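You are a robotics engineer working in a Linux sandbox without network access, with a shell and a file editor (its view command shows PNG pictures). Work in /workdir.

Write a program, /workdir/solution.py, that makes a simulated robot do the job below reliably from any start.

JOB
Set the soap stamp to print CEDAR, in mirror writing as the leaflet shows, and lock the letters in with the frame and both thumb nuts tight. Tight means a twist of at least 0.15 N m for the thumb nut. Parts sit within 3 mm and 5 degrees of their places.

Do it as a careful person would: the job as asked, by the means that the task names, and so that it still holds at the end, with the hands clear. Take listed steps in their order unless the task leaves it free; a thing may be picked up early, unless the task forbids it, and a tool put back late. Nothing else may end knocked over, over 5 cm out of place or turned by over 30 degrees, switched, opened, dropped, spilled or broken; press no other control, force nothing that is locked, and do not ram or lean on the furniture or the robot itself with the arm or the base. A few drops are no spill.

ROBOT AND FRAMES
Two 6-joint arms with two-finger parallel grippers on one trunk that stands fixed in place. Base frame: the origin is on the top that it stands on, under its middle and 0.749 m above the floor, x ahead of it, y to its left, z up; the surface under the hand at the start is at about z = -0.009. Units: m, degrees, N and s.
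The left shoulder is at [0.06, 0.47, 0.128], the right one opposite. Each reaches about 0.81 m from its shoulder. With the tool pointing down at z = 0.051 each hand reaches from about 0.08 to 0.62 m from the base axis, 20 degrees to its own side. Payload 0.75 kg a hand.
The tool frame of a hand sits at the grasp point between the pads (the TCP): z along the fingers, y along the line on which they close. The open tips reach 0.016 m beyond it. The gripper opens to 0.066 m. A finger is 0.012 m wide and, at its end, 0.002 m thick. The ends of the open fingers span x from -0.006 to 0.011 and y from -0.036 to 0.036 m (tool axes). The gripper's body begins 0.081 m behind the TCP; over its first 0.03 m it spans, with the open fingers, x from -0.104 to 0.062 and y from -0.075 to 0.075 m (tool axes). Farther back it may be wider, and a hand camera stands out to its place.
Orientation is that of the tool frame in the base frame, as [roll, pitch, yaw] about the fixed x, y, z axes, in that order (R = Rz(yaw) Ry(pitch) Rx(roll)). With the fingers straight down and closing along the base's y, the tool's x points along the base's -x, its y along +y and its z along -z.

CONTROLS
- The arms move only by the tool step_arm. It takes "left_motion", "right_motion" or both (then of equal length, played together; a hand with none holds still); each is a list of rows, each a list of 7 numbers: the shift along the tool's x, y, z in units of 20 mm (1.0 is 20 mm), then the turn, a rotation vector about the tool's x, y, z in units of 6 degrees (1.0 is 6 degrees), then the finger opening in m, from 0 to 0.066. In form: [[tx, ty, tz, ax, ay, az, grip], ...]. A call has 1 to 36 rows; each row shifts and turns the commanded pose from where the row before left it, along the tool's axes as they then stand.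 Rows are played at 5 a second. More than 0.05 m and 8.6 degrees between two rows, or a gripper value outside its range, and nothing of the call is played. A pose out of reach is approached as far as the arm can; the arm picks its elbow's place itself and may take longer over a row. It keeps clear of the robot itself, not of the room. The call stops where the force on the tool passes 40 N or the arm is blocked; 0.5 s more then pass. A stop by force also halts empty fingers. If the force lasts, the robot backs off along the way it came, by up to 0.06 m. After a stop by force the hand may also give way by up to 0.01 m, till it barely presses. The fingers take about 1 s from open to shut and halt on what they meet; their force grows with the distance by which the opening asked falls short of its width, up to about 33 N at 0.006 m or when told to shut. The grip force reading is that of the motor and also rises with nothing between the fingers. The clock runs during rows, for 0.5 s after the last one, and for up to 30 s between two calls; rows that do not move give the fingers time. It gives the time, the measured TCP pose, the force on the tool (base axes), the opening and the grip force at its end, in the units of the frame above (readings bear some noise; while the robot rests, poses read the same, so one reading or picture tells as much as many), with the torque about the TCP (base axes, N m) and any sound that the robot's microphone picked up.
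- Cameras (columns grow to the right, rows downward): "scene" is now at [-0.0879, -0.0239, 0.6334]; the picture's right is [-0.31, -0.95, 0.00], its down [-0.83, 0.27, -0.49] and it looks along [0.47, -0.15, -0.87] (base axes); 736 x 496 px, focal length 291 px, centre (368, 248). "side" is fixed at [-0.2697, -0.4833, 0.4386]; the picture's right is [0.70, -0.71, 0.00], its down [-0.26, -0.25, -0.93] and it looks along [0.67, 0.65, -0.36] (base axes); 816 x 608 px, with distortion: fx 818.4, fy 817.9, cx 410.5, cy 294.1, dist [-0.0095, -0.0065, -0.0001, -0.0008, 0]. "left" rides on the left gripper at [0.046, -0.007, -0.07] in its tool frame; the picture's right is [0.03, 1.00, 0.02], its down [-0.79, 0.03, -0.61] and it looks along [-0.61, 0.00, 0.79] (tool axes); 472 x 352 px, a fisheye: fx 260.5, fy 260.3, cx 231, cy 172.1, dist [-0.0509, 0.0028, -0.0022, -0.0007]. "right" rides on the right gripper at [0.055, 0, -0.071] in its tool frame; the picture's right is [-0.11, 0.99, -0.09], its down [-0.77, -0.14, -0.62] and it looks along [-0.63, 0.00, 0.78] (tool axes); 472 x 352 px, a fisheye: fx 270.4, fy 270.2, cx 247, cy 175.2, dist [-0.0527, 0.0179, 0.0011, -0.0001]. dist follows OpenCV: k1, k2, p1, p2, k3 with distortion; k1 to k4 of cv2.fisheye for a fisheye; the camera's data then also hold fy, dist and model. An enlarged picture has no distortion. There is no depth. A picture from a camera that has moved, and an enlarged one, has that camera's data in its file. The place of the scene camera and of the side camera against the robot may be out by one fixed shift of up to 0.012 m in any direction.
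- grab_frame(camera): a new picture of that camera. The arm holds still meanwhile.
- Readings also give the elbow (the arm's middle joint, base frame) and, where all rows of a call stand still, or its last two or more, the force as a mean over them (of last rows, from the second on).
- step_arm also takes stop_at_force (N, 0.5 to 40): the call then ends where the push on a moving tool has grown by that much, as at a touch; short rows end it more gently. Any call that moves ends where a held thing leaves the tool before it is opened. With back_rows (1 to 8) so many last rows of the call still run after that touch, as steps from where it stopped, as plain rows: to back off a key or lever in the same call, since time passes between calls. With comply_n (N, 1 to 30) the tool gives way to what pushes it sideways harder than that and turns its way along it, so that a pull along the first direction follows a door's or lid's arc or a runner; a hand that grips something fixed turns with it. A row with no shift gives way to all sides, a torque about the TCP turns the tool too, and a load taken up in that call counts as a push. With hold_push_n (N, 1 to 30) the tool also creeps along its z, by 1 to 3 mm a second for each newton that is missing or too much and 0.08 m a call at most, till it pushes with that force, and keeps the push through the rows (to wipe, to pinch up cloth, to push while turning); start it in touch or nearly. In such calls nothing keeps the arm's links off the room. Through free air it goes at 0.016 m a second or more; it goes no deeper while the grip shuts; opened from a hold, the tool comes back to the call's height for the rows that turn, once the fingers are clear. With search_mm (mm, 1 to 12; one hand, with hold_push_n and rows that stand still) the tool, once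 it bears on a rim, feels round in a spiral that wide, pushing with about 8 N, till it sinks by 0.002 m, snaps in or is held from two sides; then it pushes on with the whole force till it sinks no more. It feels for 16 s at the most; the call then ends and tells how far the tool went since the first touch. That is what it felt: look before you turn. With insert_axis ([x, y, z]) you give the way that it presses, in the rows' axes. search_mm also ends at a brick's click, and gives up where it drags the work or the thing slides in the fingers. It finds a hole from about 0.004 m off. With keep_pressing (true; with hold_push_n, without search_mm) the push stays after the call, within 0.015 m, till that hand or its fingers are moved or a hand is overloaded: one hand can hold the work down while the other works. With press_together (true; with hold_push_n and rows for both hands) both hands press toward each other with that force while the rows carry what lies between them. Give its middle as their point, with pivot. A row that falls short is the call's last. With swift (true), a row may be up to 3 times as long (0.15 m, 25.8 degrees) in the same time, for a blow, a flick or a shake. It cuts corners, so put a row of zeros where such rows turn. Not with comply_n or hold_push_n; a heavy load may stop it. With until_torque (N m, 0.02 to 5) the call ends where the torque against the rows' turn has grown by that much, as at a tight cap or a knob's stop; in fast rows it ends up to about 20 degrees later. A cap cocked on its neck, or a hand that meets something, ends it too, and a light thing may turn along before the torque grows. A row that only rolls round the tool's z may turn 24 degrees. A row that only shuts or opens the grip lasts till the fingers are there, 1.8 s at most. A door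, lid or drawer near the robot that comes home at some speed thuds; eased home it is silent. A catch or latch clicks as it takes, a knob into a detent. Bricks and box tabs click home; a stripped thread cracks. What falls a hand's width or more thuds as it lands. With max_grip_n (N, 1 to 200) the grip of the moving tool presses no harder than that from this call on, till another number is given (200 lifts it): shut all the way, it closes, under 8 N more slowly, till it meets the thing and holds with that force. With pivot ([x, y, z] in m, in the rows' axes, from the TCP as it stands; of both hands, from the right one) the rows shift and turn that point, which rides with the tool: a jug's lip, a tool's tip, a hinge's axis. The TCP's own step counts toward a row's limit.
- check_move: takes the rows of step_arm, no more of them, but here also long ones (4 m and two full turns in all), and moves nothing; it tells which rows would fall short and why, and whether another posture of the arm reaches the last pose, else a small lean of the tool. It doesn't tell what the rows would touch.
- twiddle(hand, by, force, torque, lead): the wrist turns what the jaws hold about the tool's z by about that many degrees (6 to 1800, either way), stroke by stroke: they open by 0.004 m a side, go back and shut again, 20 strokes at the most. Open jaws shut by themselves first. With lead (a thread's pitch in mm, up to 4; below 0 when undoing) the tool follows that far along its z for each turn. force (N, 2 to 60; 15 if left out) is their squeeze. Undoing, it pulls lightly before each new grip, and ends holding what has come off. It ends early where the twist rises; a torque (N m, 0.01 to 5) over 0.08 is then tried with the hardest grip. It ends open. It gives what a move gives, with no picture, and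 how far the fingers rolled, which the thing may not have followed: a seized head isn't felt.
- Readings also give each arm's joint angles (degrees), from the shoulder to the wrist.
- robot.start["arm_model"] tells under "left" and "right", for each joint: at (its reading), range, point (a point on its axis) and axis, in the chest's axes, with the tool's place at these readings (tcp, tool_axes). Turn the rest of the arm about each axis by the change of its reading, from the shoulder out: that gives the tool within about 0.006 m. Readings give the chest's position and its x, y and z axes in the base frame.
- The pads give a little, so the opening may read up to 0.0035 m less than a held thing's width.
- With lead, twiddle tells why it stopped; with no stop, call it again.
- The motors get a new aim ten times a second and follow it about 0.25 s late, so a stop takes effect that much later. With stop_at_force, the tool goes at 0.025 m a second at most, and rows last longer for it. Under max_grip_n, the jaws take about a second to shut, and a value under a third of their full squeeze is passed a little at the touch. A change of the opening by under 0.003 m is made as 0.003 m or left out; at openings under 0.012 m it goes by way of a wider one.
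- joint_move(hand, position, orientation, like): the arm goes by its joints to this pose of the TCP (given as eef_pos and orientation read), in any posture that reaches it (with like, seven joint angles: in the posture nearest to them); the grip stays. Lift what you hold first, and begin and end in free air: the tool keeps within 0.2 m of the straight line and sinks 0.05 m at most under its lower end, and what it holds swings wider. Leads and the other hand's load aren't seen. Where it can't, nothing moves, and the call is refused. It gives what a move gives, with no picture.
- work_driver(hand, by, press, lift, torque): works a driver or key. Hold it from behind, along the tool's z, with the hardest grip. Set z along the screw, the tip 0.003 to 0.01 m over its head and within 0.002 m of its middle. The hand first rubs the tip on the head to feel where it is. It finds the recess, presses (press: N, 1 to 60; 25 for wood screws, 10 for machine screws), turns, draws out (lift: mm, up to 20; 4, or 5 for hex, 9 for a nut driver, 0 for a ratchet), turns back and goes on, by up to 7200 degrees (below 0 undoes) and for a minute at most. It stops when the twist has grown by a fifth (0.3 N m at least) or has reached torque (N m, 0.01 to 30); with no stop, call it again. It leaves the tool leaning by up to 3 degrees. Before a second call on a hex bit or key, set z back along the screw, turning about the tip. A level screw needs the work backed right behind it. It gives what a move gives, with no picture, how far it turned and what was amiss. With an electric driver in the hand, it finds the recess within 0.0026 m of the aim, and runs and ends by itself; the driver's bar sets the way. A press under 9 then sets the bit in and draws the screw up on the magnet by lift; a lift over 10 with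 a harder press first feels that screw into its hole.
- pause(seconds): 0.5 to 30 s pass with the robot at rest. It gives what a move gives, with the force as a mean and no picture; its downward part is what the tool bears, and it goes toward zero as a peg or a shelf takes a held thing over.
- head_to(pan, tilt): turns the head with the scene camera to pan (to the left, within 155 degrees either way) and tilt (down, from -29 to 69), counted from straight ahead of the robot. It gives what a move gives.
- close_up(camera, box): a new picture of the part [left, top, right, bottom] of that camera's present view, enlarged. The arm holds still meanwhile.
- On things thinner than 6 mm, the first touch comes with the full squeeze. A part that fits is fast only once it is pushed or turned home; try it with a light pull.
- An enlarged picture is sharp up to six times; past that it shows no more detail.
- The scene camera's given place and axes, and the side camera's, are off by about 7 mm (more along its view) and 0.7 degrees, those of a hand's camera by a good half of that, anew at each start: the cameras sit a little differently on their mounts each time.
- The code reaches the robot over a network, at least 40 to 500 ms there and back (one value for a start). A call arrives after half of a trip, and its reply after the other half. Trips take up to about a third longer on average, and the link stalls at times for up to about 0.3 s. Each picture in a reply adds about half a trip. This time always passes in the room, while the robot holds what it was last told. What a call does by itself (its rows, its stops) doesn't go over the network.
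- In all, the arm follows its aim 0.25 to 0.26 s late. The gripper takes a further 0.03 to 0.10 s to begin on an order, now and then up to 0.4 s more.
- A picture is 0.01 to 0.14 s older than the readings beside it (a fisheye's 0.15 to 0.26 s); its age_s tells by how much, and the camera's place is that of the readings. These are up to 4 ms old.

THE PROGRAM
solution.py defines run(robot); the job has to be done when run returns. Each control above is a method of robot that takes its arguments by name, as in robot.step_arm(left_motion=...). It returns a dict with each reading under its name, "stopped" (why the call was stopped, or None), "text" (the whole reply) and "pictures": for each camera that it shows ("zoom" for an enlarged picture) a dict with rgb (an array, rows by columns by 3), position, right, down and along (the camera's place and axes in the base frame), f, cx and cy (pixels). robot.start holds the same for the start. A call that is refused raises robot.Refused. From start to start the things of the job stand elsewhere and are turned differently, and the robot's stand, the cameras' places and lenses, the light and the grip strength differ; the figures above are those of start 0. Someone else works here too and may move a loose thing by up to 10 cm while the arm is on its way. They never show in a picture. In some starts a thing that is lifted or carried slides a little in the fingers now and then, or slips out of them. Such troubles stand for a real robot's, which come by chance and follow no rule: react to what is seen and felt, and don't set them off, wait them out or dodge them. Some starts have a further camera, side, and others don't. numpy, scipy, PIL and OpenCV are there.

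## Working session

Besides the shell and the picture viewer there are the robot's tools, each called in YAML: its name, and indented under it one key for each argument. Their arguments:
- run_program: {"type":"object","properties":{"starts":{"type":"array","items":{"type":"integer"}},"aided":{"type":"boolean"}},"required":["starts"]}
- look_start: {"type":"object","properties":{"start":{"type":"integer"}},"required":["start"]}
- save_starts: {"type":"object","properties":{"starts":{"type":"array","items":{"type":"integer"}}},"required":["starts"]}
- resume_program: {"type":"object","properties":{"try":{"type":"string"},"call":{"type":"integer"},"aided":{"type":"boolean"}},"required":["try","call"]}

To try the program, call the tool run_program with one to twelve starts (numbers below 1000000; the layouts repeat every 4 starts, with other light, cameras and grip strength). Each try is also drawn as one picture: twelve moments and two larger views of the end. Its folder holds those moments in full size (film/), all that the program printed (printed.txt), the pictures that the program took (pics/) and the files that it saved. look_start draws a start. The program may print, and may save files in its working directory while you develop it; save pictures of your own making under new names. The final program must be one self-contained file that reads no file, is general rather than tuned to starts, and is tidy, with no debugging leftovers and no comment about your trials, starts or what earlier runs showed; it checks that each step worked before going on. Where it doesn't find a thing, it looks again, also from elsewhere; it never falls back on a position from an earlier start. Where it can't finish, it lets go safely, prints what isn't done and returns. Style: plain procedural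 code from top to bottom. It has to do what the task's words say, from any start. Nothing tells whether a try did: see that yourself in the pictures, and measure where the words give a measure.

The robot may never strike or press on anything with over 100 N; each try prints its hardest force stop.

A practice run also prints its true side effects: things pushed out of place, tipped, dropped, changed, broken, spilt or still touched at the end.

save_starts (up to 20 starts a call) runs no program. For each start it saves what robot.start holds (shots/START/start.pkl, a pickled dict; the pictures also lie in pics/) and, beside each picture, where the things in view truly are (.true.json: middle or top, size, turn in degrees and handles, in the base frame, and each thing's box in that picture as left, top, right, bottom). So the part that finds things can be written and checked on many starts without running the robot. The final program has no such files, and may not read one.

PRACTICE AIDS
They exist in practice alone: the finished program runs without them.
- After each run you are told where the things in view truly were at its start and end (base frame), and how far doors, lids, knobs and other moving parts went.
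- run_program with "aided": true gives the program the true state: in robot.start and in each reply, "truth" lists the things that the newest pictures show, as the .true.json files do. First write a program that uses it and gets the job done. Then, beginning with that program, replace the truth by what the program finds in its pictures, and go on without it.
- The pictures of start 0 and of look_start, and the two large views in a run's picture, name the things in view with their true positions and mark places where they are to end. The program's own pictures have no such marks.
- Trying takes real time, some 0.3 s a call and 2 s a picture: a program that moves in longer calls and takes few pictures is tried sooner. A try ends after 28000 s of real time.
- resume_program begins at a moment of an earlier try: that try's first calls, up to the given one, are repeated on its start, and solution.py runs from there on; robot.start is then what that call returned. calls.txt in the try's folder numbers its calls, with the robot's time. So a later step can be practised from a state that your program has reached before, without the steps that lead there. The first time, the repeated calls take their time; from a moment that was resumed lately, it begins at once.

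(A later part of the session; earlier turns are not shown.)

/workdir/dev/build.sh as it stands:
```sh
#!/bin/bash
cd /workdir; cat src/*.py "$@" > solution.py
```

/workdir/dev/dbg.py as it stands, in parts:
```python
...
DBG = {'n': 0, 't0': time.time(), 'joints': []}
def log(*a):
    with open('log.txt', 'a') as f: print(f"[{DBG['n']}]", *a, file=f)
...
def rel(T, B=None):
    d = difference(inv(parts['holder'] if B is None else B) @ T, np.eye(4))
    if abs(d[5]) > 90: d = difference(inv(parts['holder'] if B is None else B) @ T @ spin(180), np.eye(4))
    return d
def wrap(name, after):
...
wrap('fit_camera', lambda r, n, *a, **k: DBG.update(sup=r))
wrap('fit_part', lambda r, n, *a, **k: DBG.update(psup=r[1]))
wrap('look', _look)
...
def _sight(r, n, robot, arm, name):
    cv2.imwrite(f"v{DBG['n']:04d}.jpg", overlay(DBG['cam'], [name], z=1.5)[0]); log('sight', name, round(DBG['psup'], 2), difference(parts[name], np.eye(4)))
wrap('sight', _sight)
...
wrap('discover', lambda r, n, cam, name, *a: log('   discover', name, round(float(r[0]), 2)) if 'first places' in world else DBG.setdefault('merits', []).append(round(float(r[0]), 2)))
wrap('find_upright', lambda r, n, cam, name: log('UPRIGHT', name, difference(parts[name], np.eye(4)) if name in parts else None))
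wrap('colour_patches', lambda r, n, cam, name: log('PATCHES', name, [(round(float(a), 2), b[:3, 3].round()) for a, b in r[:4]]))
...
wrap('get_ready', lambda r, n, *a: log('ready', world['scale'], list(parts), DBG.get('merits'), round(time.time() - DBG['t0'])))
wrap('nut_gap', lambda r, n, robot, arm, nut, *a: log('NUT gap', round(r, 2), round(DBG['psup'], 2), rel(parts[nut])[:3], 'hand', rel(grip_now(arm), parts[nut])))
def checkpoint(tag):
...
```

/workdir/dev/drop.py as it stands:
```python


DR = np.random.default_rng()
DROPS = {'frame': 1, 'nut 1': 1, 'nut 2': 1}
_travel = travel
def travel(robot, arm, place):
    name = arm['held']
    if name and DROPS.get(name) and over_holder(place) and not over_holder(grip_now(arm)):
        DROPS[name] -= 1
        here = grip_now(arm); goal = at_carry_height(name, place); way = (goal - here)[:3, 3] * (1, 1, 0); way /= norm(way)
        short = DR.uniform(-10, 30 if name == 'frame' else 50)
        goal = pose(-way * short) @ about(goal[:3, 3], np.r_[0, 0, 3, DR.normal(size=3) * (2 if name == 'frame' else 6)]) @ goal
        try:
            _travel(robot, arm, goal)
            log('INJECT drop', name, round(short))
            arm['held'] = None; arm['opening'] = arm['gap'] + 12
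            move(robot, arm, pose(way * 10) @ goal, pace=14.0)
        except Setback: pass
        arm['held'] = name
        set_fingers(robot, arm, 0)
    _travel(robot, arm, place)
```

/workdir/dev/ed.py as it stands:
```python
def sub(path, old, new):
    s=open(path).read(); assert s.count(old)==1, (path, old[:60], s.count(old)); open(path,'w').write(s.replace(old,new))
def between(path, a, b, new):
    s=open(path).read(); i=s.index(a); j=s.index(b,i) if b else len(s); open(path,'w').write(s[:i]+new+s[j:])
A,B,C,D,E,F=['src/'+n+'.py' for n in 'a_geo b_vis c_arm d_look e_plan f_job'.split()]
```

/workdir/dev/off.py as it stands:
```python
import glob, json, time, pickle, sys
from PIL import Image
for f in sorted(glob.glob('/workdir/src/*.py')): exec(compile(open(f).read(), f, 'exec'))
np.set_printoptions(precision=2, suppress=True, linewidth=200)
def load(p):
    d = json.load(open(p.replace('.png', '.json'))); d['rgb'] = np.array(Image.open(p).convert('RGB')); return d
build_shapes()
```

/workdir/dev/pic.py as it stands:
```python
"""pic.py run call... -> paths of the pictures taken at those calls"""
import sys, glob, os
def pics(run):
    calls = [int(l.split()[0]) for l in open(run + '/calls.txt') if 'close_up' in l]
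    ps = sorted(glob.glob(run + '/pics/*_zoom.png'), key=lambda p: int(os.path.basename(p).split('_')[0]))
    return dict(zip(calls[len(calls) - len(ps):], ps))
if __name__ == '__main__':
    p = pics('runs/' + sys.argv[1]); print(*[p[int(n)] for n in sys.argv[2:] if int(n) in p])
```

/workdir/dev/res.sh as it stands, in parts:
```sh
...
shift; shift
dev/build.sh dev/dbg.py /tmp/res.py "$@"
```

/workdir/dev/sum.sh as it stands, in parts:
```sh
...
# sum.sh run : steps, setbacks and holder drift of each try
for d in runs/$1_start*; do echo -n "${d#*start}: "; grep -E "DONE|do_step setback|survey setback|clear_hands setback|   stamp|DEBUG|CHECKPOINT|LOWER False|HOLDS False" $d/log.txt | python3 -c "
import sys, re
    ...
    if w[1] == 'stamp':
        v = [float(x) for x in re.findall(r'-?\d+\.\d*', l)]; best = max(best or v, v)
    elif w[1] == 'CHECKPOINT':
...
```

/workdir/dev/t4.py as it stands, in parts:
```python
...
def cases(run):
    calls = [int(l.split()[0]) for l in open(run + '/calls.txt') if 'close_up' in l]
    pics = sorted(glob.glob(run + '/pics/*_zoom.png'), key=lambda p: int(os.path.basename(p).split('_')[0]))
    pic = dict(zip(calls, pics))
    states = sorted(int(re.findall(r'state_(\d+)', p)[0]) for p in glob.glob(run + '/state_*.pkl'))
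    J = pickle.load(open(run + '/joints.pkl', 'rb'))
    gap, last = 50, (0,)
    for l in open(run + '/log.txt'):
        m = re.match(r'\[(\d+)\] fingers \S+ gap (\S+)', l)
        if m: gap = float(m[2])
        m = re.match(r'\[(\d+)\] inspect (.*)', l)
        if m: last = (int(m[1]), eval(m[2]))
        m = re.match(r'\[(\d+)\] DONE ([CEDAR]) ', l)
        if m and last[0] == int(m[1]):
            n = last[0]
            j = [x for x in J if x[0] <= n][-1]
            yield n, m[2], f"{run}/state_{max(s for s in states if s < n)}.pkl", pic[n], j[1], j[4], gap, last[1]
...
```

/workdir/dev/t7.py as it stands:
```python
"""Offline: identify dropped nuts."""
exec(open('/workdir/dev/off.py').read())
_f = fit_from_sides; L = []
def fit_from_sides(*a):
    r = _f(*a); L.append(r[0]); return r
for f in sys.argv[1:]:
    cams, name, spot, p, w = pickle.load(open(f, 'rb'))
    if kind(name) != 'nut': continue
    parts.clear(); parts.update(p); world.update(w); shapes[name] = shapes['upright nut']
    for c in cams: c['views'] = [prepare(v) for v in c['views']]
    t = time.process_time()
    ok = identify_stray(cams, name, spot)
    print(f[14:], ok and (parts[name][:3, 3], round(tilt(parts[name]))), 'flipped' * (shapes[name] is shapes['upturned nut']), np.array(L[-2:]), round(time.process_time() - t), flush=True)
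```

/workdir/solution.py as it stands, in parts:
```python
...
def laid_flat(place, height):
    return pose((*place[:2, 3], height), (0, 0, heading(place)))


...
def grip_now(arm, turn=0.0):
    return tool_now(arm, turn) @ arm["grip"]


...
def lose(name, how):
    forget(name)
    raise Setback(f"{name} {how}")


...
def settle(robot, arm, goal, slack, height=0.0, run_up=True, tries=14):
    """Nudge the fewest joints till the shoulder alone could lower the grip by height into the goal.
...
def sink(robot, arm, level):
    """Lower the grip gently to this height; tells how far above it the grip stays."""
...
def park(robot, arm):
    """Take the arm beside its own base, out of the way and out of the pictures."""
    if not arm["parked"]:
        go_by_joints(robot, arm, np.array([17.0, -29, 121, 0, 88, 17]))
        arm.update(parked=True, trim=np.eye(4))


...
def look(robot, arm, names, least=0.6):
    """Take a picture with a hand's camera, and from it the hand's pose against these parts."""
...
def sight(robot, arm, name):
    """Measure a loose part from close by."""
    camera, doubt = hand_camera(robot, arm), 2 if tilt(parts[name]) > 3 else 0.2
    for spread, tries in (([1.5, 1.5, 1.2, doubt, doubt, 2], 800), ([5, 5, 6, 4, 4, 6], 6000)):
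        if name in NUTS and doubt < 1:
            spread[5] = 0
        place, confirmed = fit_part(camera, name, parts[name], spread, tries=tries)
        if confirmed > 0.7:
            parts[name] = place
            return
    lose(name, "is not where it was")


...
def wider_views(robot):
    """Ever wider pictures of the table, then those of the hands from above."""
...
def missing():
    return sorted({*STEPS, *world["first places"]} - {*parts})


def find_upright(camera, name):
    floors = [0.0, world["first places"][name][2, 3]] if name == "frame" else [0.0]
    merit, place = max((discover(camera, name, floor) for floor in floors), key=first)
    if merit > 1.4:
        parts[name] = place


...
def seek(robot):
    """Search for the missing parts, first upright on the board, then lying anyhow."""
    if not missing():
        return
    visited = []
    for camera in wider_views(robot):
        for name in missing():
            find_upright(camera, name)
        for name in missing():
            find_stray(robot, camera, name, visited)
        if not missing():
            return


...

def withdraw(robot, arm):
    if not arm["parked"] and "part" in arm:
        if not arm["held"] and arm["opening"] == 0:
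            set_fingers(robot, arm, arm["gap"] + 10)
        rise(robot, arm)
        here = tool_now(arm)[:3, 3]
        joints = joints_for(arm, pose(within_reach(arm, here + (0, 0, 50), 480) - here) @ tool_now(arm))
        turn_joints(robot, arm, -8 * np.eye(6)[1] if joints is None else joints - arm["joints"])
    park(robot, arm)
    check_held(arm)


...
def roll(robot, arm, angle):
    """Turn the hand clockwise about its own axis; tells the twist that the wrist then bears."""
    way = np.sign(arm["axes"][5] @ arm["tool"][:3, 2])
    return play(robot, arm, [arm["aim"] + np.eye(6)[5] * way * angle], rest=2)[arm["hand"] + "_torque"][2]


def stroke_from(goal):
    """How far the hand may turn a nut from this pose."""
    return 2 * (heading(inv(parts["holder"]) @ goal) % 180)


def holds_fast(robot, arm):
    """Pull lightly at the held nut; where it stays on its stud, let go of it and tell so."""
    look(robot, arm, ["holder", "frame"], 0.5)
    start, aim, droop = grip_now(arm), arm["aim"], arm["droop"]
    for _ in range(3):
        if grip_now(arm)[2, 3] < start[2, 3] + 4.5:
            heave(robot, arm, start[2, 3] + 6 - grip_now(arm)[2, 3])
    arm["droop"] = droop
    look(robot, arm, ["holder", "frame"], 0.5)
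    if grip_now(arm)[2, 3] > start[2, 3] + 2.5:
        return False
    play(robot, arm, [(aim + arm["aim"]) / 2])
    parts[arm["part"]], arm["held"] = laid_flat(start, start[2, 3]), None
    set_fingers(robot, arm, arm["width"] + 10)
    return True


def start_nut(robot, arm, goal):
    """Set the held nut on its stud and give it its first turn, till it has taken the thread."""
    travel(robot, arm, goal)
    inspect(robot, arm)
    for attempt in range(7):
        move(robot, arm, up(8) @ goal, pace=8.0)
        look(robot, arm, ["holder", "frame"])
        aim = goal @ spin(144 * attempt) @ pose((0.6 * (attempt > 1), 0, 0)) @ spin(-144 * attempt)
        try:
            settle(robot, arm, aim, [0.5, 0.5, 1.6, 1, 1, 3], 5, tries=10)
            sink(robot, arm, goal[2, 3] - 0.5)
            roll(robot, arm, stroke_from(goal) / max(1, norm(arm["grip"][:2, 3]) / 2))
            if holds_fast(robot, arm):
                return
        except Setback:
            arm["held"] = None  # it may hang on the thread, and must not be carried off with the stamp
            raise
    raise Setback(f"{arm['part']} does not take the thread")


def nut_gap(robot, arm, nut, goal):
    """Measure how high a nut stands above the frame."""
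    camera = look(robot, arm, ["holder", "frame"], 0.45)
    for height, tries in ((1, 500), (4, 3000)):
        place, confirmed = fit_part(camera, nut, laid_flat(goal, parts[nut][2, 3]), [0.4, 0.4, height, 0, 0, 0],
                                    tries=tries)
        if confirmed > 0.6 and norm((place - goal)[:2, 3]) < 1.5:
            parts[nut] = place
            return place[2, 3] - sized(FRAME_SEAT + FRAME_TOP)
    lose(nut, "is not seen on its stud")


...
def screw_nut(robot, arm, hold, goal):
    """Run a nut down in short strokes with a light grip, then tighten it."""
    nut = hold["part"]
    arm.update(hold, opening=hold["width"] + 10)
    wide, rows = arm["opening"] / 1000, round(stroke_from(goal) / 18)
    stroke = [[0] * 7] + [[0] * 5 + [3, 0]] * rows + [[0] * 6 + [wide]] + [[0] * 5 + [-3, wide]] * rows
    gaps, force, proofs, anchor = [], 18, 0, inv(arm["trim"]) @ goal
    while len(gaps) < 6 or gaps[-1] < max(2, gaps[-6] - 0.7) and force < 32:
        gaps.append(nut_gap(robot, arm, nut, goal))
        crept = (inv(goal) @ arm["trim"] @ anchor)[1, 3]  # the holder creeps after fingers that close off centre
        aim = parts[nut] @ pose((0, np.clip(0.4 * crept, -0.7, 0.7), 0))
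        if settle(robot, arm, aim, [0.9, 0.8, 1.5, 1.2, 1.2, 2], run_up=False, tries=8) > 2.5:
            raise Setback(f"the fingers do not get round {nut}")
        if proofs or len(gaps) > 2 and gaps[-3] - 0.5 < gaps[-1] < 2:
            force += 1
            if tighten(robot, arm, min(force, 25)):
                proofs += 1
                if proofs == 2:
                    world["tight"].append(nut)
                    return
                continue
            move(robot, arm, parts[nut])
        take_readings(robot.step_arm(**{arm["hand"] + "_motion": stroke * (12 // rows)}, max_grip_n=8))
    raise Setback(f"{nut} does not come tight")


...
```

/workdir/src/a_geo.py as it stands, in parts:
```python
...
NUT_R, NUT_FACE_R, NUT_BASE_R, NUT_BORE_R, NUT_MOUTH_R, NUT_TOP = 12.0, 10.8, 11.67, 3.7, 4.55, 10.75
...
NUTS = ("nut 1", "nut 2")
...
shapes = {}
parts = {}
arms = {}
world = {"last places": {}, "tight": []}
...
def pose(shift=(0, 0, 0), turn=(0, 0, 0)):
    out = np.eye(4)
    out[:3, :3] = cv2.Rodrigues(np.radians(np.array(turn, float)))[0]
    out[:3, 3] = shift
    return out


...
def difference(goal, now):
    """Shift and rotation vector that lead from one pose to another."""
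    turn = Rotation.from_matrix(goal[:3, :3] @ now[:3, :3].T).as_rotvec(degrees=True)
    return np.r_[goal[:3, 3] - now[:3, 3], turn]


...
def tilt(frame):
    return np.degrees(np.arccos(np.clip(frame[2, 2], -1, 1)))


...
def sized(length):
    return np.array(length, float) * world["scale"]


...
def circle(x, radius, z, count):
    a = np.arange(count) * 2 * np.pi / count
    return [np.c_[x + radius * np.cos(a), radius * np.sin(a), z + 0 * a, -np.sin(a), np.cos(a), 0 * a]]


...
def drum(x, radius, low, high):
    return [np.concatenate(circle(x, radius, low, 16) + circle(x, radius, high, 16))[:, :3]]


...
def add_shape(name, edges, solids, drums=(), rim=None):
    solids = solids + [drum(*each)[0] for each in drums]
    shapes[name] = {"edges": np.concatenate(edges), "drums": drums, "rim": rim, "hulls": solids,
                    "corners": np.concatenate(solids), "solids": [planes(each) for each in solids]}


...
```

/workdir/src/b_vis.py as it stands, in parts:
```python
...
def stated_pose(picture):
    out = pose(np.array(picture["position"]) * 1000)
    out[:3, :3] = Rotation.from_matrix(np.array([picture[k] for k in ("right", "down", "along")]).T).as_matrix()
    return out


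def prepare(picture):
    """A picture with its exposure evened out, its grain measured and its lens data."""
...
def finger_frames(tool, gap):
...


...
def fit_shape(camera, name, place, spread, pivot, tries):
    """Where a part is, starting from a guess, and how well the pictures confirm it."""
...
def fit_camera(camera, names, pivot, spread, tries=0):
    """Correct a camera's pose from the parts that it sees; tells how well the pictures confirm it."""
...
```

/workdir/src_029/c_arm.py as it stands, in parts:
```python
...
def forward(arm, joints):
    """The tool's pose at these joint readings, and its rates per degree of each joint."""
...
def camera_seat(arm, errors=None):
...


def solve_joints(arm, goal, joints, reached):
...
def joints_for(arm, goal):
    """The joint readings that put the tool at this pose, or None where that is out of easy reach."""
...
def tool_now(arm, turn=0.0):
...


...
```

```bash
cd /workdir && cat > dev/t8.py <<'E'
"""Offline: compare nut shapes on recorded hand pictures."""
exec(open('/workdir/dev/off.py').read())
import re; sys.path.insert(0, 'dev')
from pic import pics
faces = [circle(0, radius, z, 28)[0] for radius in (NUT_FACE_R, NUT_BORE_R) for z in (0, NUT_TOP)]
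add_shape('old', faces + circle(0, NUT_R, 0.9, 40), drum(0, NUT_FACE_R, 0, NUT_TOP), [(0, NUT_R, 0.9, NUT_TOP - 1)])
rims = [(10.8, 10.75, 28), (3.7, 10.75, 28), (11.9, 9.8, 24), (11.67, 0.45, 36), (4.55, 0.45, 12), (3.7, 1.45, 28)]
add_shape('new', [circle(0, *r)[0] for r in rims], drum(0, 2, 0, NUT_TOP), [(0, NUT_R, 1.45, 9.75)])
add_shape('flip', [circle(0, r, 11.2 - z, n)[0] for r, z, n in rims], drum(0, 2, 0, NUT_TOP), [(0, NUT_R, 1.45, 9.75)])
def nums(s): return [float(x) for x in re.findall(r'-?\d+\.\d*', s)]
for run in sys.argv[1:]:
    P = pics(run); L = open(run + '/log.txt').read().split('\n'); res = {'gap': [], 'held': []}
    for i, l in enumerate(L):
        if not l.startswith('['): continue
        n = int(l[1:l.index(']')]); w = l.split()
        if w[1] == 'CHECKPOINT': st = f'{run}/state_{n}.pkl'
        if w[1] in ('PLAN', 'INPLACE'): name, hand = (' '.join(w[2:4]), w[4]) if w[2] == 'nut' else (None, None)
        sort = 'gap' if w[1] == 'NUT' or 'nut_gap setback' in l else 'held' if w[1] == 'look' and 'held' in l and name else None
        if not sort or sort == 'gap' and w[1] == 'NUT' and n % 3: continue
        p, a, wd, _ = pickle.load(open(st, 'rb')); parts.clear(); parts.update(p); arms.update(a); world.update(wd); arm = arms[hand]
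        pic = load(P[n]); tool = stated_pose(pic) @ inv(arm['seat'])
        q = joints_for(arm, tool)
        if q is None: continue
        arm['joints'] = solve_joints(arm, tool, q, lambda q: forward(arm, q)[0])
        cam = {"pose": tool_now(arm) @ camera_seat(arm), "views": [prepare(pic)], "fingers": finger_frames(inv(camera_seat(arm)), sized(24) + (10 if sort == 'gap' else -1.5))}
        if 'setback' not in l: at = nums(l.split('held')[1])[1:4] if sort == 'held' else nums(l)[2:5]
        parts[name] = parts['holder'] @ pose(at)
        if fit_camera(cam, ['holder', 'frame'], tool_now(arm)[:3, 3], np.array([5, 5, 5, .3, .3, 2]), 6000) < 0.75: continue
        row = []
        for sh in ('old', 'new', 'flip'):
            shapes[name] = shapes[sh]
            pl, s = fit_shape(cam, name, parts[name], [0.4, 0.4, 1, 0, 0, 0] if sort == 'gap' else np.repeat([1.5, 2.5], 3), parts[name][:3, 3], 600)
            row += [s, *difference(pl, parts[name])[:3], tilt(pl)]
        res[sort].append(row)
        if 'setback' in l: print(n, np.array(row))
    for k, v in res.items():
        v = np.array(v)
        if len(v): print(run[5:], k, len(v), 'mean', v.mean(0)[[0, 3, 4, 5, 8, 9, 10, 14]], 'min', v.min(0)[[0, 5]], 'max', abs(v).max(0)[[4, 6, 7, 8, 9, 10]], flush=True)
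E
(python3 dev/t8.py runs/029_start7[48] runs/029_start80 runs/025_start4[2-4] > /tmp/a.txt & python3 dev/t8.py runs/029_start75 runs/025_start4[5-9] > /tmp/b.txt; wait); cat /tmp/a.txt /tmp/b.txt
```

```text
029_start74 gap 9 mean [ 0.86 -0.09  0.    0.82 -0.24  0.    0.64  0.  ] min [0.81 0.75] max [0.   0.39 0.68 0.38 0.   0.67]
029_start74 held 8 mean [0.88 0.13 0.96 0.86 0.23 1.64 0.59 6.57] min [0.85 0.79] max [2.66 0.36 1.26 0.72 2.96 0.63]
526 [ 0.92  0.55  0.02  0.09  0.    0.85  0.52 -0.    0.09  0.    0.56  0.47 -0.14 -0.56  0.  ]
029_start78 gap 11 mean [ 0.85 -0.31  0.    0.79 -0.44  0.    0.6   0.  ] min [0.76 0.69] max [0.   0.52 0.75 0.98 0.   0.69]
029_start78 held 8 mean [ 0.85 -0.01  1.07  0.83  0.2   1.8   0.62  7.29] min [0.79 0.75] max [1.74 0.15 0.42 0.7  2.72 0.65]
029_start80 gap 9 mean [0.89 0.11 0.   0.82 0.16 0.   0.6  0.  ] min [0.78 0.69] max [0.   0.67 0.35 0.58 0.   0.65]
029_start80 held 8 mean [ 0.87 -0.07  0.71  0.83  0.29  1.33  0.59  5.7 ] min [0.79 0.76] max [1.16 0.76 0.64 0.59 2.31 0.68]
025_start42 gap 11 mean [ 0.87 -0.18  0.    0.78 -0.26  0.    0.61  0.  ] min [0.81 0.7 ] max [0.   0.31 0.53 0.87 0.   0.65]
025_start42 held 8 mean [ 0.89 -0.07  0.75  0.81  0.31  1.71  0.59  6.92] min [0.79 0.71] max [1.14 0.42 0.49 0.82 2.82 0.64]
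025_start43 gap 16 mean [ 0.86 -0.07  0.    0.76 -0.02  0.    0.57  0.  ] min [0.79 0.71] max [0.   0.84 1.01 0.69 0.   0.63]
025_start43 held 8 mean [ 0.84 -0.06  0.87  0.79  0.35  1.68  0.55  6.02] min [0.76 0.69] max [1.8  0.48 0.94 1.31 2.31 0.58]
025_start44 gap 9 mean [ 0.89 -0.29  0.    0.77 -0.41  0.    0.61  0.  ] min [0.85 0.7 ] max [0.   0.71 0.75 0.66 0.   0.63]
025_start44 held 8 mean [ 0.88 -0.03  0.87  0.85  0.1   1.6   0.57  6.12] min [0.84 0.82] max [1.62 0.58 0.84 1.37 2.71 0.61]
029_start75 gap 19 mean [0.89 0.36 0.   0.75 0.17 0.   0.57 0.  ] min [0.84 0.59] max [0.   0.46 1.1  0.9  0.   0.63]
029_start75 held 8 mean [0.87 0.09 0.73 0.81 0.41 1.96 0.56 6.8 ] min [0.79 0.74] max [1.33 0.38 1.38 1.08 2.8  0.62]
025_start45 gap 11 mean [ 0.92  0.03  0.    0.86 -0.23  0.    0.59  0.  ] min [0.87 0.79] max [0.   0.64 0.85 0.87 0.   0.71]
025_start45 held 8 mean [ 0.93 -0.47  0.93  0.87 -0.26  1.48  0.62  6.46] min [0.9  0.79] max [1.43 0.3  0.64 1.99 2.15 0.71]
025_start46 gap 12 mean [ 0.86 -0.48  0.    0.81 -0.52  0.    0.59  0.  ] min [0.8  0.71] max [0.   0.87 0.54 0.89 0.   0.7 ]
025_start46 held 8 mean [ 0.86 -0.24  1.41  0.81 -0.19  1.22  0.54  5.72] min [0.78 0.63] max [2.56 0.66 1.09 1.58 2.1  0.65]
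025_start47 gap 13 mean [ 0.89  0.09  0.    0.82 -0.13  0.    0.62  0.  ] min [0.83 0.73] max [0.   0.48 1.22 0.72 0.   0.69]
025_start47 held 8 mean [0.9  0.12 0.85 0.85 0.18 1.35 0.6  6.34] min [0.87 0.79] max [1.51 0.42 0.95 1.06 2.27 0.64]
025_start48 gap 6 mean [0.86 0.16 0.   0.71 0.03 0.   0.63 0.  ] min [0.84 0.65] max [0.   0.34 0.64 0.2  0.   0.67]
025_start48 held 8 mean [ 0.84  0.02  0.72  0.82 -0.18  1.86  0.57  6.66] min [0.76 0.76] max [1.33 0.29 0.71 0.84 3.3  0.62]
025_start49 gap 11 mean [0.62 0.32 0.   0.57 0.78 0.   0.4  0.  ] min [0.28 0.22] max [0.   1.38 2.9  2.27 0.   0.64]
025_start49 held 8 mean [ 0.94 -0.19  1.07  0.87  0.03  1.46  0.59  6.23] min [0.87 0.76] max [1.67 0.55 4.94 0.95 2.36 0.65]
```

```bash
cd /workdir && python3 - <<'E'
import sys; sys.path.insert(0, 'dev')
from ed import *
between(A, "    knurl = [", "    shapes.update(dict.fromkeys(NUTS", '''    faces = [circle(0, radius, z, 28)[0] for radius in (NUT_FACE_R, NUT_BORE_R) for z in (0, NUT_TOP)]
    add_shape("upright nut", faces + circle(0, NUT_R, 0.9, 40), drum(0, NUT_FACE_R, 0, NUT_TOP),
              [(0, NUT_R, 0.9, NUT_TOP - 1)])
    add_shape("upturned nut",
              circle(0, NUT_BASE_R, NUT_TOP, 36) + circle(0, NUT_MOUTH_R, NUT_TOP, 12)
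              + circle(0, NUT_BORE_R, NUT_TOP - 1, 28) + circle(0, NUT_R - 0.1, 1.4, 36)
              + circle(0, NUT_FACE_R, 0.45, 28) + circle(0, NUT_BORE_R, 0.45, 28),
              drum(0, NUT_BORE_R / 2, 0, NUT_TOP), [(0, NUT_R, 1.4, NUT_TOP - 1)])
''')
E
python3 dev/t7.py runs/029_start75/stray_538* runs/029_start76/stray_6* runs/029_start78/stray_{443,462,704}* > /tmp/a.txt & cd /workdir; python3 dev/t7.py runs/029_start80/stray_492* runs/029_start77/stray_4* runs/029_start81/stray_{508,571}* runs/029_start75/stray_388* runs/029_start78/stray_545* > /tmp/b.txt; wait; cat /tmp/a.txt /tmp/b.txt
```

```text
75/stray_538.pkl (array([325.86, -89.81,  14.99]), 91)  [0.67 0.68] 6
76/stray_600.pkl (array([298.29,  89.55,  43.55]), 88)  [0.77 0.78] 6
76/stray_636.pkl (array([284.8 , 146.82,  14.85]), 88)  [0.84 0.84] 5
76/stray_654.pkl (array([284.81, 146.8 ,  15.  ]), 89)  [0.82 0.83] 5
78/stray_443.pkl (array([307.42,  -1.3 ,  14.92]), 90)  [0.76 0.77] 6
78/stray_462.pkl (array([307.42,  -1.31,  14.71]), 90)  [0.78 0.77] 6
78/stray_704.pkl (array([240.99, 191.54,  14.59]), 89)  [0.77 0.77] 5
80/stray_492.pkl (array([248.45, -77.85,  15.73]), 90)  [0.68 0.74] 6
77/stray_403.pkl (array([229.51,  26.18,   1.23]), 0) flipped [0.89 0.88] 5
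77/stray_454.pkl (array([239.32,  78.52,  33.28]), 0) flipped [0.95 0.96] 4
81/stray_508.pkl (array([251.24, 187.  ,  32.73]), 0) flipped [0.89 0.9 ] 4
81/stray_571.pkl (array([244.78, 210.2 ,  33.02]), 0) flipped [0.89 0.89] 5
75/stray_388.pkl (array([322.71,  64.33,  35.4 ]), 22)  [0.83 0.84] 5
78/stray_545.pkl (array([235.31,  25.81,  39.02]), 0)  [0.74 0.86] 5
```

```bash
cd /workdir && python3 - <<'E'
import sys; sys.path.insert(0, 'dev')
from ed import *
sub(F, '''        try:
            settle(robot, arm, aim, [0.5, 0.5, 1.6, 1, 1, 3], 5, tries=10)
            sink(robot, arm, goal[2, 3] - 0.5)
            roll(robot, arm, stroke_from(goal) / max(1, norm(arm["grip"][:2, 3]) / 2))
            if holds_fast(robot, arm):
                return
        except Setback:
            arm["held"] = None  # it may hang on the thread, and must not be carried off with the stamp
            raise
''', '''        arm["on thread"] = True
        settle(robot, arm, aim, [0.5, 0.5, 1.6, 1, 1, 3], 5, tries=10)
        sink(robot, arm, goal[2, 3] - 0.5)
        roll(robot, arm, stroke_from(goal) / max(1, norm(arm["grip"][:2, 3]) / 2))
        if holds_fast(robot, arm):
            return
''')
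sub(F, '''let go of it and tell so."""
    look(''', '''let go of it and tell so."""
    arm["on thread"] = True
    look(''')
sub(F, '''    if grip_now(arm)[2, 3] > start[2, 3] + 2.5:
        return False
''', '''    if grip_now(arm)[2, 3] > start[2, 3] + 2.5:
        arm["on thread"] = False
        return False
''')
sub(F, '''def withdraw(robot, arm):
''', '''def withdraw(robot, arm):
    """Rise and park. A nut that may hang on its thread is let go first, lest the stamp be carried off."""
    if arm.pop("on thread", False):
        arm["held"] = None
''')
sub(F, '''norm((place - goal)[:2, 3]) < 1.5:''', '''norm((place - goal)[:2, 3]) < 2.2:''')
sub(F, '''                    world["tight"].append(nut)
''', '''                    parts[nut] = laid_flat(goal, parts[nut][2, 3])
                    world["tight"].append(nut)
''')
sub(D, '''        if confirmed > 0.7:
            parts[name] = place
            return
    lose(name, "is not where it was")''', '''        if confirmed > (0.62 if name in NUTS and tilt(place) > 45 else 0.7):
            parts[name] = place
            return
    world["misjudged"] = name
    lose(name, "is not where it was")''')
sub(D, '''def find_upright(camera, name):
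''', '''def find_upright(camera, name, misjudged):
    """Put on the map a part that stands on the board, unless a close look has just missed it at that place."""
''')
sub(D, '''    if merit > 1.4:
''', '''    if merit > 1.4 and not (misjudged and norm((place - world["last places"][name])[:2, 3]) < 6):
''')
sub(D, '''    visited = []
    for camera in wider_views(robot):
        for name in missing():
            find_upright(camera, name)
''', '''    visited, misjudged = [], world.pop("misjudged", None)
    for camera in wider_views(robot):
        for name in missing():
            find_upright(camera, name, name == misjudged)
''')
sub('dev/dbg.py', "wrap('find_upright', lambda r, n, cam, name:", "wrap('find_upright', lambda r, n, cam, name, *a:")
sub('dev/dbg.py', "wrap('fit_part', lambda", "wrap('fit_shape', lambda r, n, *a, **k: DBG.update(psup=r[1]))\nwrap('fit_part', lambda")
sub('dev/dbg.py', "log('sight', name, round", "log('sight', name, 'FLIP' * (shapes[name] is shapes['upturned nut']), round")
sub('dev/dbg.py', "'hand', rel(grip_now(arm), parts[nut]))", "'hand', rel(grip_now(arm), parts[nut]), 'FLIP' * (shapes[nut] is shapes['upturned nut']))")
E
sed -i "s/^DROPS = .*/DROPS = {'nut 1': 2, 'nut 2': 2}/" dev/drop.py; dev/build.sh && python3 dev/lint.py | grep -v -E "unused local|shadows"; awk 'length>120' solution.py; dev/build.sh dev/dbg.py dev/drop.py
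```

```text
unused globals set()
1992 lines
```

run_program:
  starts: [82,83,84,85,86,87,88,89]

```text
start 82: the program ran to its end; ended at 1225 s after 562 calls; force stops 0; side effects: none; picture: runs/030_start82/film.png
truly, at the start (base frame, m): stamp type holder middle [0.228, 0.082, 0.021], turned -78.0 degrees; letter r block middle [0.25, -0.029, 0.02], turned -24.0 degrees; letter a block middle [0.213, 0.232, 0.02], turned -156.0 degrees; letter d block middle [0.24, -0.075, 0.02], turned 151.0 degrees; letter e block middle [0.287, 0.282, 0.02], turned -45.0 degrees; letter c block middle [0.316, -0.037, 0.02], turned -34.0 degrees; keeper frame middle [0.335, 0.1, 0.013], turned -92.0 degrees; thumb nut middle [0.347, 0.241, 0.009], turned 154.0 degrees; thumb nut middle [0.385, -0.041, 0.009], turned -154.0 degrees; letter m block middle [0.311, -0.095, 0.02], turned -84.0 degrees; soap stamp kit board middle [0.283, 0.093, 0.002], turned -84.0 degrees; letter t block middle [0.277, 0.228, 0.02], turned -84.0 degrees; leaflet middle [0.541, 0.176, 0.127], turned -85.0 degrees; letter l block middle [0.201, 0.276, 0.02], turned -84.0 degrees
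truly, at the end (base frame, m): stamp type holder middle [0.228, 0.082, 0.021], turned -78.0 degrees; letter r block middle [0.22, 0.118, 0.033], turned -78.0 degrees; letter a block middle [0.224, 0.1, 0.033], turned -78.0 degrees; letter d block middle [0.228, 0.081, 0.033], turned -78.0 degrees; letter e block middle [0.232, 0.063, 0.033], turned -78.0 degrees; letter c block middle [0.235, 0.044, 0.033], turned -78.0 degrees; keeper frame middle [0.228, 0.082, 0.029], turned -78.0 degrees; thumb nut middle [0.214, 0.146, 0.038], turned 142.0 degrees; thumb nut middle [0.241, 0.019, 0.038], turned -20.0 degrees; letter l block middle [0.201, 0.276, 0.02], turned -84.0 degrees; letter t block middle [0.277, 0.228, 0.02], turned -84.0 degrees; letter m block middle [0.311, -0.095, 0.02], turned -84.0 degrees; soap stamp kit board middle [0.283, 0.093, 0.002], turned -84.0 degrees; leaflet middle [0.541, 0.176, 0.127], turned -85.0 degrees
Setback: C is not where it was
Setback: nut 1 slipped out of the fingers
Setback: nut 2 slipped out of the fingers
The stamp is set to CEDAR, with the frame on and both nuts tight.
calls 562 real 1235 cpu 67

start 83: the program ran to its end; ended at 1126 s after 565 calls; force stops 0; side effects: none; picture: runs/030_start83/film.png
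truly, at the start (base frame, m): stamp type holder middle [0.302, -0.005, 0.018], turned -99.0 degrees; letter r block middle [0.324, 0.126, 0.017], turned -129.0 degrees; letter a block middle [0.277, -0.18, 0.017], turned -142.0 degrees; letter d block middle [0.36, -0.132, 0.017], turned -109.0 degrees; letter e block middle [0.287, -0.117, 0.017], turned 3.0 degrees; letter c block middle [0.392, 0.173, 0.017], turned -168.0 degrees; keeper frame middle [0.4, -0.003, 0.01], turned 80.0 degrees; thumb nut middle [0.432, 0.14, 0.005], turned 129.0 degrees; thumb nut middle [0.4, -0.16, 0.005], turned 11.0 degrees; letter t block middle [0.375, 0.132, 0.017], turned -96.0 degrees; letter l block middle [0.315, 0.193, 0.017], turned -96.0 degrees; soap stamp kit board middle [0.354, 0.001, -0.002], turned -96.0 degrees; letter m block middle [0.342, -0.186, 0.017], turned -96.0 degrees; leaflet middle [0.614, -0.002, 0.123], turned -93.0 degrees
truly, at the end (base frame, m): stamp type holder middle [0.302, -0.005, 0.018], turned -100.0 degrees; letter r block middle [0.308, 0.032, 0.029], turned -100.0 degrees; letter a block middle [0.305, 0.013, 0.029], turned -100.0 degrees; letter d block middle [0.302, -0.006, 0.029], turned -100.0 degrees; letter e block middle [0.299, -0.024, 0.029], turned -100.0 degrees; letter c block middle [0.296, -0.043, 0.029], turned -100.0 degrees; keeper frame middle [0.302, -0.005, 0.025], turned -100.0 degrees; thumb nut middle [0.313, 0.059, 0.035], turned -87.0 degrees; thumb nut middle [0.291, -0.069, 0.035], turned -32.0 degrees; letter l block middle [0.316, 0.193, 0.017], turned -96.0 degrees; letter m block middle [0.342, -0.186, 0.017], turned -96.0 degrees; letter t block middle [0.375, 0.132, 0.017], turned -96.0 degrees
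Setback: too little of the kit is found
Setback: nut 1 slipped out of the fingers
Setback: nut 1 is not where it was
Setback: nut 2 slipped out of the fingers
The stamp is set to CEDAR, with the frame on and both nuts tight.
calls 565 real 1169 cpu 82

start 84: the program ran to its end; ended at 1235 s after 634 calls; force stops 0; side effects: none; picture: runs/030_start84/film.png
truly, at the start (base frame, m): stamp type holder middle [0.281, 0.026, 0.019], turned -107.0 degrees; letter r block middle [0.31, 0.158, 0.017], turned -57.0 degrees; letter a block middle [0.265, -0.122, 0.017], turned 119.0 degrees; letter d block middle [0.256, -0.176, 0.017], turned 78.0 degrees; letter e block middle [0.37, 0.213, 0.017], turned 83.0 degrees; letter c block middle [0.327, -0.139, 0.017], turned 162.0 degrees; keeper frame middle [0.377, 0.002, 0.01], turned 91.0 degrees; thumb nut middle [0.417, 0.154, 0.006], turned 110.0 degrees; thumb nut middle [0.359, -0.161, 0.006], turned -36.0 degrees; letter m block middle [0.31, -0.188, 0.017], turned -99.0 degrees; letter t block middle [0.361, 0.155, 0.017], turned -99.0 degrees; letter l block middle [0.304, 0.223, 0.017], turned -98.0 degrees; soap stamp kit board middle [0.332, 0.015, -0.001], turned -99.0 degrees; leaflet middle [0.606, 0.051, 0.124], turned -98.0 degrees
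truly, at the end (base frame, m): stamp type holder middle [0.281, 0.026, 0.019], turned -107.0 degrees; letter r block middle [0.292, 0.061, 0.03], turned -107.0 degrees; letter a block middle [0.286, 0.043, 0.03], turned -107.0 degrees; letter d block middle [0.281, 0.025, 0.03], turned -107.0 degrees; letter e block middle [0.275, 0.007, 0.03], turned -107.0 degrees; letter c block middle [0.27, -0.011, 0.03], turned -107.0 degrees; keeper frame middle [0.281, 0.026, 0.026], turned 73.0 degrees; thumb nut middle [0.3, 0.087, 0.035], turned 85.0 degrees; thumb nut middle [0.262, -0.036, 0.035], turned 37.0 degrees; letter l block middle [0.304, 0.223, 0.017], turned -98.0 degrees; letter m block middle [0.31, -0.188, 0.017], turned -99.0 degrees; letter t block middle [0.361, 0.155, 0.017], turned -99.0 degrees
Setback: nut 1 slipped out of the fingers
Setback: nut 1 slipped out of the fingers
Setback: nut 2 slipped out of the fingers
Setback: nut 2 slipped out of the fingers
The stamp is set to CEDAR, with the frame on and both nuts tight.
calls 634 real 1248 cpu 111

start 85: the program ran to its end; ended at 1201 s after 675 calls; force stops 0; side effects: none; picture: runs/030_start85/film.png
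truly, at the start (base frame, m): stamp type holder middle [0.253, 0.128, 0.021], turned -98.0 degrees; letter r block middle [0.272, -0.016, 0.019], turned 74.0 degrees; letter a block middle [0.244, 0.229, 0.019], turned 59.0 degrees; letter d block middle [0.306, 0.287, 0.019], turned 2.0 degrees; letter e block middle [0.267, -0.052, 0.019], turned -21.0 degrees; letter c block middle [0.348, 0.012, 0.019], turned -168.0 degrees; keeper frame middle [0.357, 0.129, 0.014], turned 89.0 degrees; thumb nut middle [0.353, 0.283, 0.009], turned -70.0 degrees; thumb nut middle [0.408, 0.011, 0.009], turned -127.0 degrees; letter m block middle [0.344, -0.05, 0.019], turned -83.0 degrees; letter t block middle [0.308, 0.249, 0.019], turned -83.0 degrees; letter l block middle [0.23, 0.292, 0.019], turned -83.0 degrees; soap stamp kit board middle [0.314, 0.124, 0.003], turned -83.0 degrees; leaflet middle [0.597, 0.15, 0.128], turned -89.0 degrees
truly, at the end (base frame, m): stamp type holder middle [0.252, 0.128, 0.021], turned -99.0 degrees; letter r block middle [0.257, 0.161, 0.031], turned -100.0 degrees; letter a block middle [0.254, 0.144, 0.031], turned -100.0 degrees; letter d block middle [0.252, 0.128, 0.031], turned -100.0 degrees; letter e block middle [0.249, 0.112, 0.031], turned -100.0 degrees; letter c block middle [0.246, 0.096, 0.031], turned -100.0 degrees; keeper frame middle [0.252, 0.128, 0.027], turned 80.0 degrees; thumb nut middle [0.062, 0.346, 0.007], turned 114.0 degrees; thumb nut middle [0.242, 0.072, 0.035], turned 75.0 degrees; letter l block middle [0.23, 0.292, 0.019], turned -83.0 degrees; letter t block middle [0.308, 0.249, 0.019], turned -83.0 degrees; soap stamp kit board middle [0.315, 0.124, 0.003], turned -83.0 degrees; letter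 m block middle [0.344, -0.051, 0.019], turned -83.0 degrees; leaflet middle [0.597, 0.15, 0.128], turned -89.0 degrees
Setback: nut 1 slipped out of the fingers
Setback: nut 2 slipped out of the fingers
Setback: nut 2 is not found
Setback: nut 2 is not found
Setback: nut 2 is not found
Setback: nut 2 is not found
Setback: nut 2 is not found
Setback: nut 2 is not found
Setback: nut 2 is not found
Not done: nut 2
calls 675 real 1180 cpu 88

start 86: the program ran to its end; ended at 1147 s after 591 calls; force stops 0; side effects: none; picture: runs/030_start86/film.png
truly, at the start (base frame, m): stamp type holder middle [0.228, 0.082, 0.021], turned -78.0 degrees; letter r block middle [0.25, -0.029, 0.02], turned -24.0 degrees; letter a block middle [0.213, 0.232, 0.02], turned -156.0 degrees; letter d block middle [0.24, -0.075, 0.02], turned 151.0 degrees; letter e block middle [0.287, 0.282, 0.02], turned -45.0 degrees; letter c block middle [0.316, -0.037, 0.02], turned -34.0 degrees; keeper frame middle [0.335, 0.1, 0.013], turned -92.0 degrees; thumb nut middle [0.347, 0.241, 0.009], turned 154.0 degrees; thumb nut middle [0.385, -0.041, 0.009], turned -154.0 degrees; letter m block middle [0.311, -0.095, 0.02], turned -84.0 degrees; soap stamp kit board middle [0.283, 0.093, 0.002], turned -84.0 degrees; letter t block middle [0.277, 0.228, 0.02], turned -84.0 degrees; leaflet middle [0.541, 0.176, 0.127], turned -85.0 degrees; letter l block middle [0.201, 0.276, 0.02], turned -84.0 degrees
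truly, at the end (base frame, m): stamp type holder middle [0.229, 0.082, 0.021], turned -78.0 degrees; letter r block middle [0.221, 0.119, 0.033], turned -78.0 degrees; letter a block middle [0.225, 0.1, 0.033], turned -78.0 degrees; letter d block middle [0.229, 0.082, 0.033], turned -78.0 degrees; letter e block middle [0.233, 0.063, 0.033], turned -78.0 degrees; letter c block middle [0.236, 0.045, 0.033], turned -78.0 degrees; keeper frame middle [0.229, 0.082, 0.029], turned -78.0 degrees; thumb nut middle [0.215, 0.146, 0.038], turned 63.0 degrees; thumb nut middle [0.242, 0.019, 0.038], turned -44.0 degrees; letter l block middle [0.201, 0.276, 0.02], turned -84.0 degrees; letter t block middle [0.277, 0.228, 0.02], turned -84.0 degrees; letter m block middle [0.311, -0.095, 0.02], turned -84.0 degrees; soap stamp kit board middle [0.283, 0.093, 0.002], turned -84.0 degrees; leaflet middle [0.541, 0.176, 0.127], turned -85.0 degrees
Setback: nut 1 slipped out of the fingers
Setback: nut 2 slipped out of the fingers
Setback: nut 2 slipped out of the fingers
The stamp is set to CEDAR, with the frame on and both nuts tight.
calls 591 real 1192 cpu 69

start 87: the program ran to its end; ended at 1235 s after 568 calls; force stops 0; side effects: none; picture: runs/030_start87/film.png
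truly, at the start (base frame, m): stamp type holder middle [0.302, -0.005, 0.018], turned -99.0 degrees; letter r block middle [0.324, 0.126, 0.017], turned -129.0 degrees; letter a block middle [0.277, -0.18, 0.017], turned -142.0 degrees; letter d block middle [0.36, -0.132, 0.017], turned -109.0 degrees; letter e block middle [0.287, -0.117, 0.017], turned 3.0 degrees; letter c block middle [0.392, 0.173, 0.017], turned -168.0 degrees; keeper frame middle [0.4, -0.003, 0.01], turned 80.0 degrees; thumb nut middle [0.432, 0.14, 0.005], turned 129.0 degrees; thumb nut middle [0.4, -0.16, 0.005], turned 11.0 degrees; letter t block middle [0.375, 0.132, 0.017], turned -96.0 degrees; soap stamp kit board middle [0.354, 0.001, -0.002], turned -96.0 degrees; letter l block middle [0.315, 0.193, 0.017], turned -96.0 degrees; letter m block middle [0.342, -0.186, 0.017], turned -96.0 degrees; leaflet middle [0.614, -0.002, 0.123], turned -93.0 degrees
truly, at the end (base frame, m): stamp type holder middle [0.302, -0.005, 0.018], turned -100.0 degrees; letter r block middle [0.308, 0.031, 0.029], turned -100.0 degrees; letter a block middle [0.305, 0.012, 0.029], turned -100.0 degrees; letter d block middle [0.302, -0.006, 0.029], turned -100.0 degrees; letter e block middle [0.299, -0.025, 0.029], turned -100.0 degrees; letter c block middle [0.295, -0.043, 0.029], turned -100.0 degrees; keeper frame middle [0.303, -0.006, 0.025], turned 80.0 degrees; thumb nut middle [0.313, 0.058, 0.035], turned -148.0 degrees; thumb nut middle [0.291, -0.069, 0.035], turned 9.0 degrees; letter l block middle [0.315, 0.193, 0.017], turned -96.0 degrees; letter m block middle [0.342, -0.186, 0.017], turned -96.0 degrees; letter t block middle [0.375, 0.132, 0.017], turned -96.0 degrees
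Setback: C is not where it was
Setback: frame slipped out of the fingers
Setback: nut 1 slipped out of the fingers
Setback: nut 2 slipped out of the fingers
Setback: nut 2 slipped out of the fingers
The stamp is set to CEDAR, with the frame on and both nuts tight.
calls 568 real 1226 cpu 92

start 88: the program ran to its end; ended at 1634 s after 762 calls; force stops 1, the hardest at 40 N; side effects: none; picture: runs/030_start88/film.png
truly, at the start (base frame, m): stamp type holder middle [0.281, 0.026, 0.019], turned -107.0 degrees; letter r block middle [0.31, 0.158, 0.017], turned -57.0 degrees; letter a block middle [0.265, -0.122, 0.017], turned 119.0 degrees; letter d block middle [0.256, -0.176, 0.017], turned 78.0 degrees; letter e block middle [0.37, 0.213, 0.017], turned 83.0 degrees; letter c block middle [0.327, -0.139, 0.017], turned 162.0 degrees; keeper frame middle [0.377, 0.002, 0.01], turned 91.0 degrees; thumb nut middle [0.417, 0.154, 0.006], turned 110.0 degrees; thumb nut middle [0.359, -0.161, 0.006], turned -36.0 degrees; letter m block middle [0.31, -0.188, 0.017], turned -99.0 degrees; letter t block middle [0.361, 0.155, 0.017], turned -99.0 degrees; letter l block middle [0.304, 0.223, 0.017], turned -98.0 degrees; soap stamp kit board middle [0.332, 0.015, -0.001], turned -99.0 degrees; leaflet middle [0.606, 0.051, 0.124], turned -98.0 degrees
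truly, at the end (base frame, m): stamp type holder middle [0.281, 0.026, 0.019], turned -107.0 degrees; letter r block middle [0.291, 0.062, 0.03], turned -107.0 degrees; letter a block middle [0.286, 0.043, 0.03], turned -107.0 degrees; letter d block middle [0.281, 0.025, 0.03], turned -107.0 degrees; letter e block middle [0.275, 0.007, 0.03], turned -107.0 degrees; letter c block middle [0.27, -0.011, 0.03], turned -107.0 degrees; keeper frame middle [0.281, 0.026, 0.026], turned 73.0 degrees; thumb nut middle [0.299, 0.088, 0.035], turned -166.0 degrees; thumb nut middle [0.262, -0.036, 0.035], turned -172.0 degrees; letter l block middle [0.304, 0.223, 0.017], turned -98.0 degrees; letter m block middle [0.31, -0.188, 0.017], turned -99.0 degrees; letter t block middle [0.361, 0.155, 0.017], turned -99.0 degrees
Setback: nut 1 slipped out of the fingers
Setback: nut 1 slipped out of the fingers
Setback: nut 1 is not where it was
Setback: nut 2 slipped out of the fingers
Setback: the right arm was stopped: stopped in row 7 (right hand): the force on the tool passed its limit at 40 N (the readings are from after the stop); the commanded pose is now the measured one
Setback: nut 2 slipped out of the fingers
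The stamp is set to CEDAR, with the frame on and both nuts tight.
calls 762 real 1588 cpu 168

start 89: the program ran to its end; ended at 1356 s after 552 calls; force stops 0; side effects: none; picture: runs/030_start89/film.png
truly, at the start (base frame, m): stamp type holder middle [0.253, 0.128, 0.021], turned -98.0 degrees; letter r block middle [0.272, -0.016, 0.019], turned 74.0 degrees; letter a block middle [0.244, 0.229, 0.019], turned 59.0 degrees; letter d block middle [0.306, 0.287, 0.019], turned 2.0 degrees; letter e block middle [0.267, -0.052, 0.019], turned -21.0 degrees; letter c block middle [0.348, 0.012, 0.019], turned -168.0 degrees; keeper frame middle [0.357, 0.129, 0.014], turned 89.0 degrees; thumb nut middle [0.353, 0.283, 0.009], turned -70.0 degrees; thumb nut middle [0.408, 0.012, 0.009], turned -127.0 degrees; letter m block middle [0.344, -0.05, 0.019], turned -83.0 degrees; letter t block middle [0.307, 0.25, 0.019], turned -83.0 degrees; soap stamp kit board middle [0.314, 0.124, 0.003], turned -83.0 degrees; letter l block middle [0.23, 0.292, 0.019], turned -83.0 degrees; leaflet middle [0.597, 0.15, 0.128], turned -89.0 degrees
truly, at the end (base frame, m): stamp type holder middle [0.252, 0.128, 0.021], turned -99.0 degrees; letter r block middle [0.257, 0.16, 0.031], turned -99.0 degrees; letter a block middle [0.254, 0.143, 0.031], turned -99.0 degrees; letter d block middle [0.252, 0.127, 0.031], turned -99.0 degrees; letter e block middle [0.249, 0.111, 0.031], turned -99.0 degrees; letter c block middle [0.246, 0.094, 0.031], turned -99.0 degrees; keeper frame middle [0.252, 0.128, 0.027], turned 81.0 degrees; thumb nut middle [0.261, 0.184, 0.035], turned 147.0 degrees; thumb nut middle [0.243, 0.072, 0.035],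 turned 44.0 degrees; letter l block middle [0.23, 0.291, 0.019], turned -83.0 degrees; letter t block middle [0.308, 0.249, 0.019], turned -83.0 degrees; soap stamp kit board middle [0.315, 0.123, 0.003], turned -83.0 degrees; letter m block middle [0.344, -0.051, 0.019], turned -83.0 degrees; leaflet middle [0.597, 0.15, 0.128], turned -89.0 degrees
Setback: nut 1 slipped out of the fingers
Setback: nut 1 slipped out of the fingers
Setback: nut 2 slipped out of the fingers
Setback: nut 2 slipped out of the fingers
The stamp is set to CEDAR, with the frame on and both nuts tight.
calls 552 real 1304 cpu 62
```

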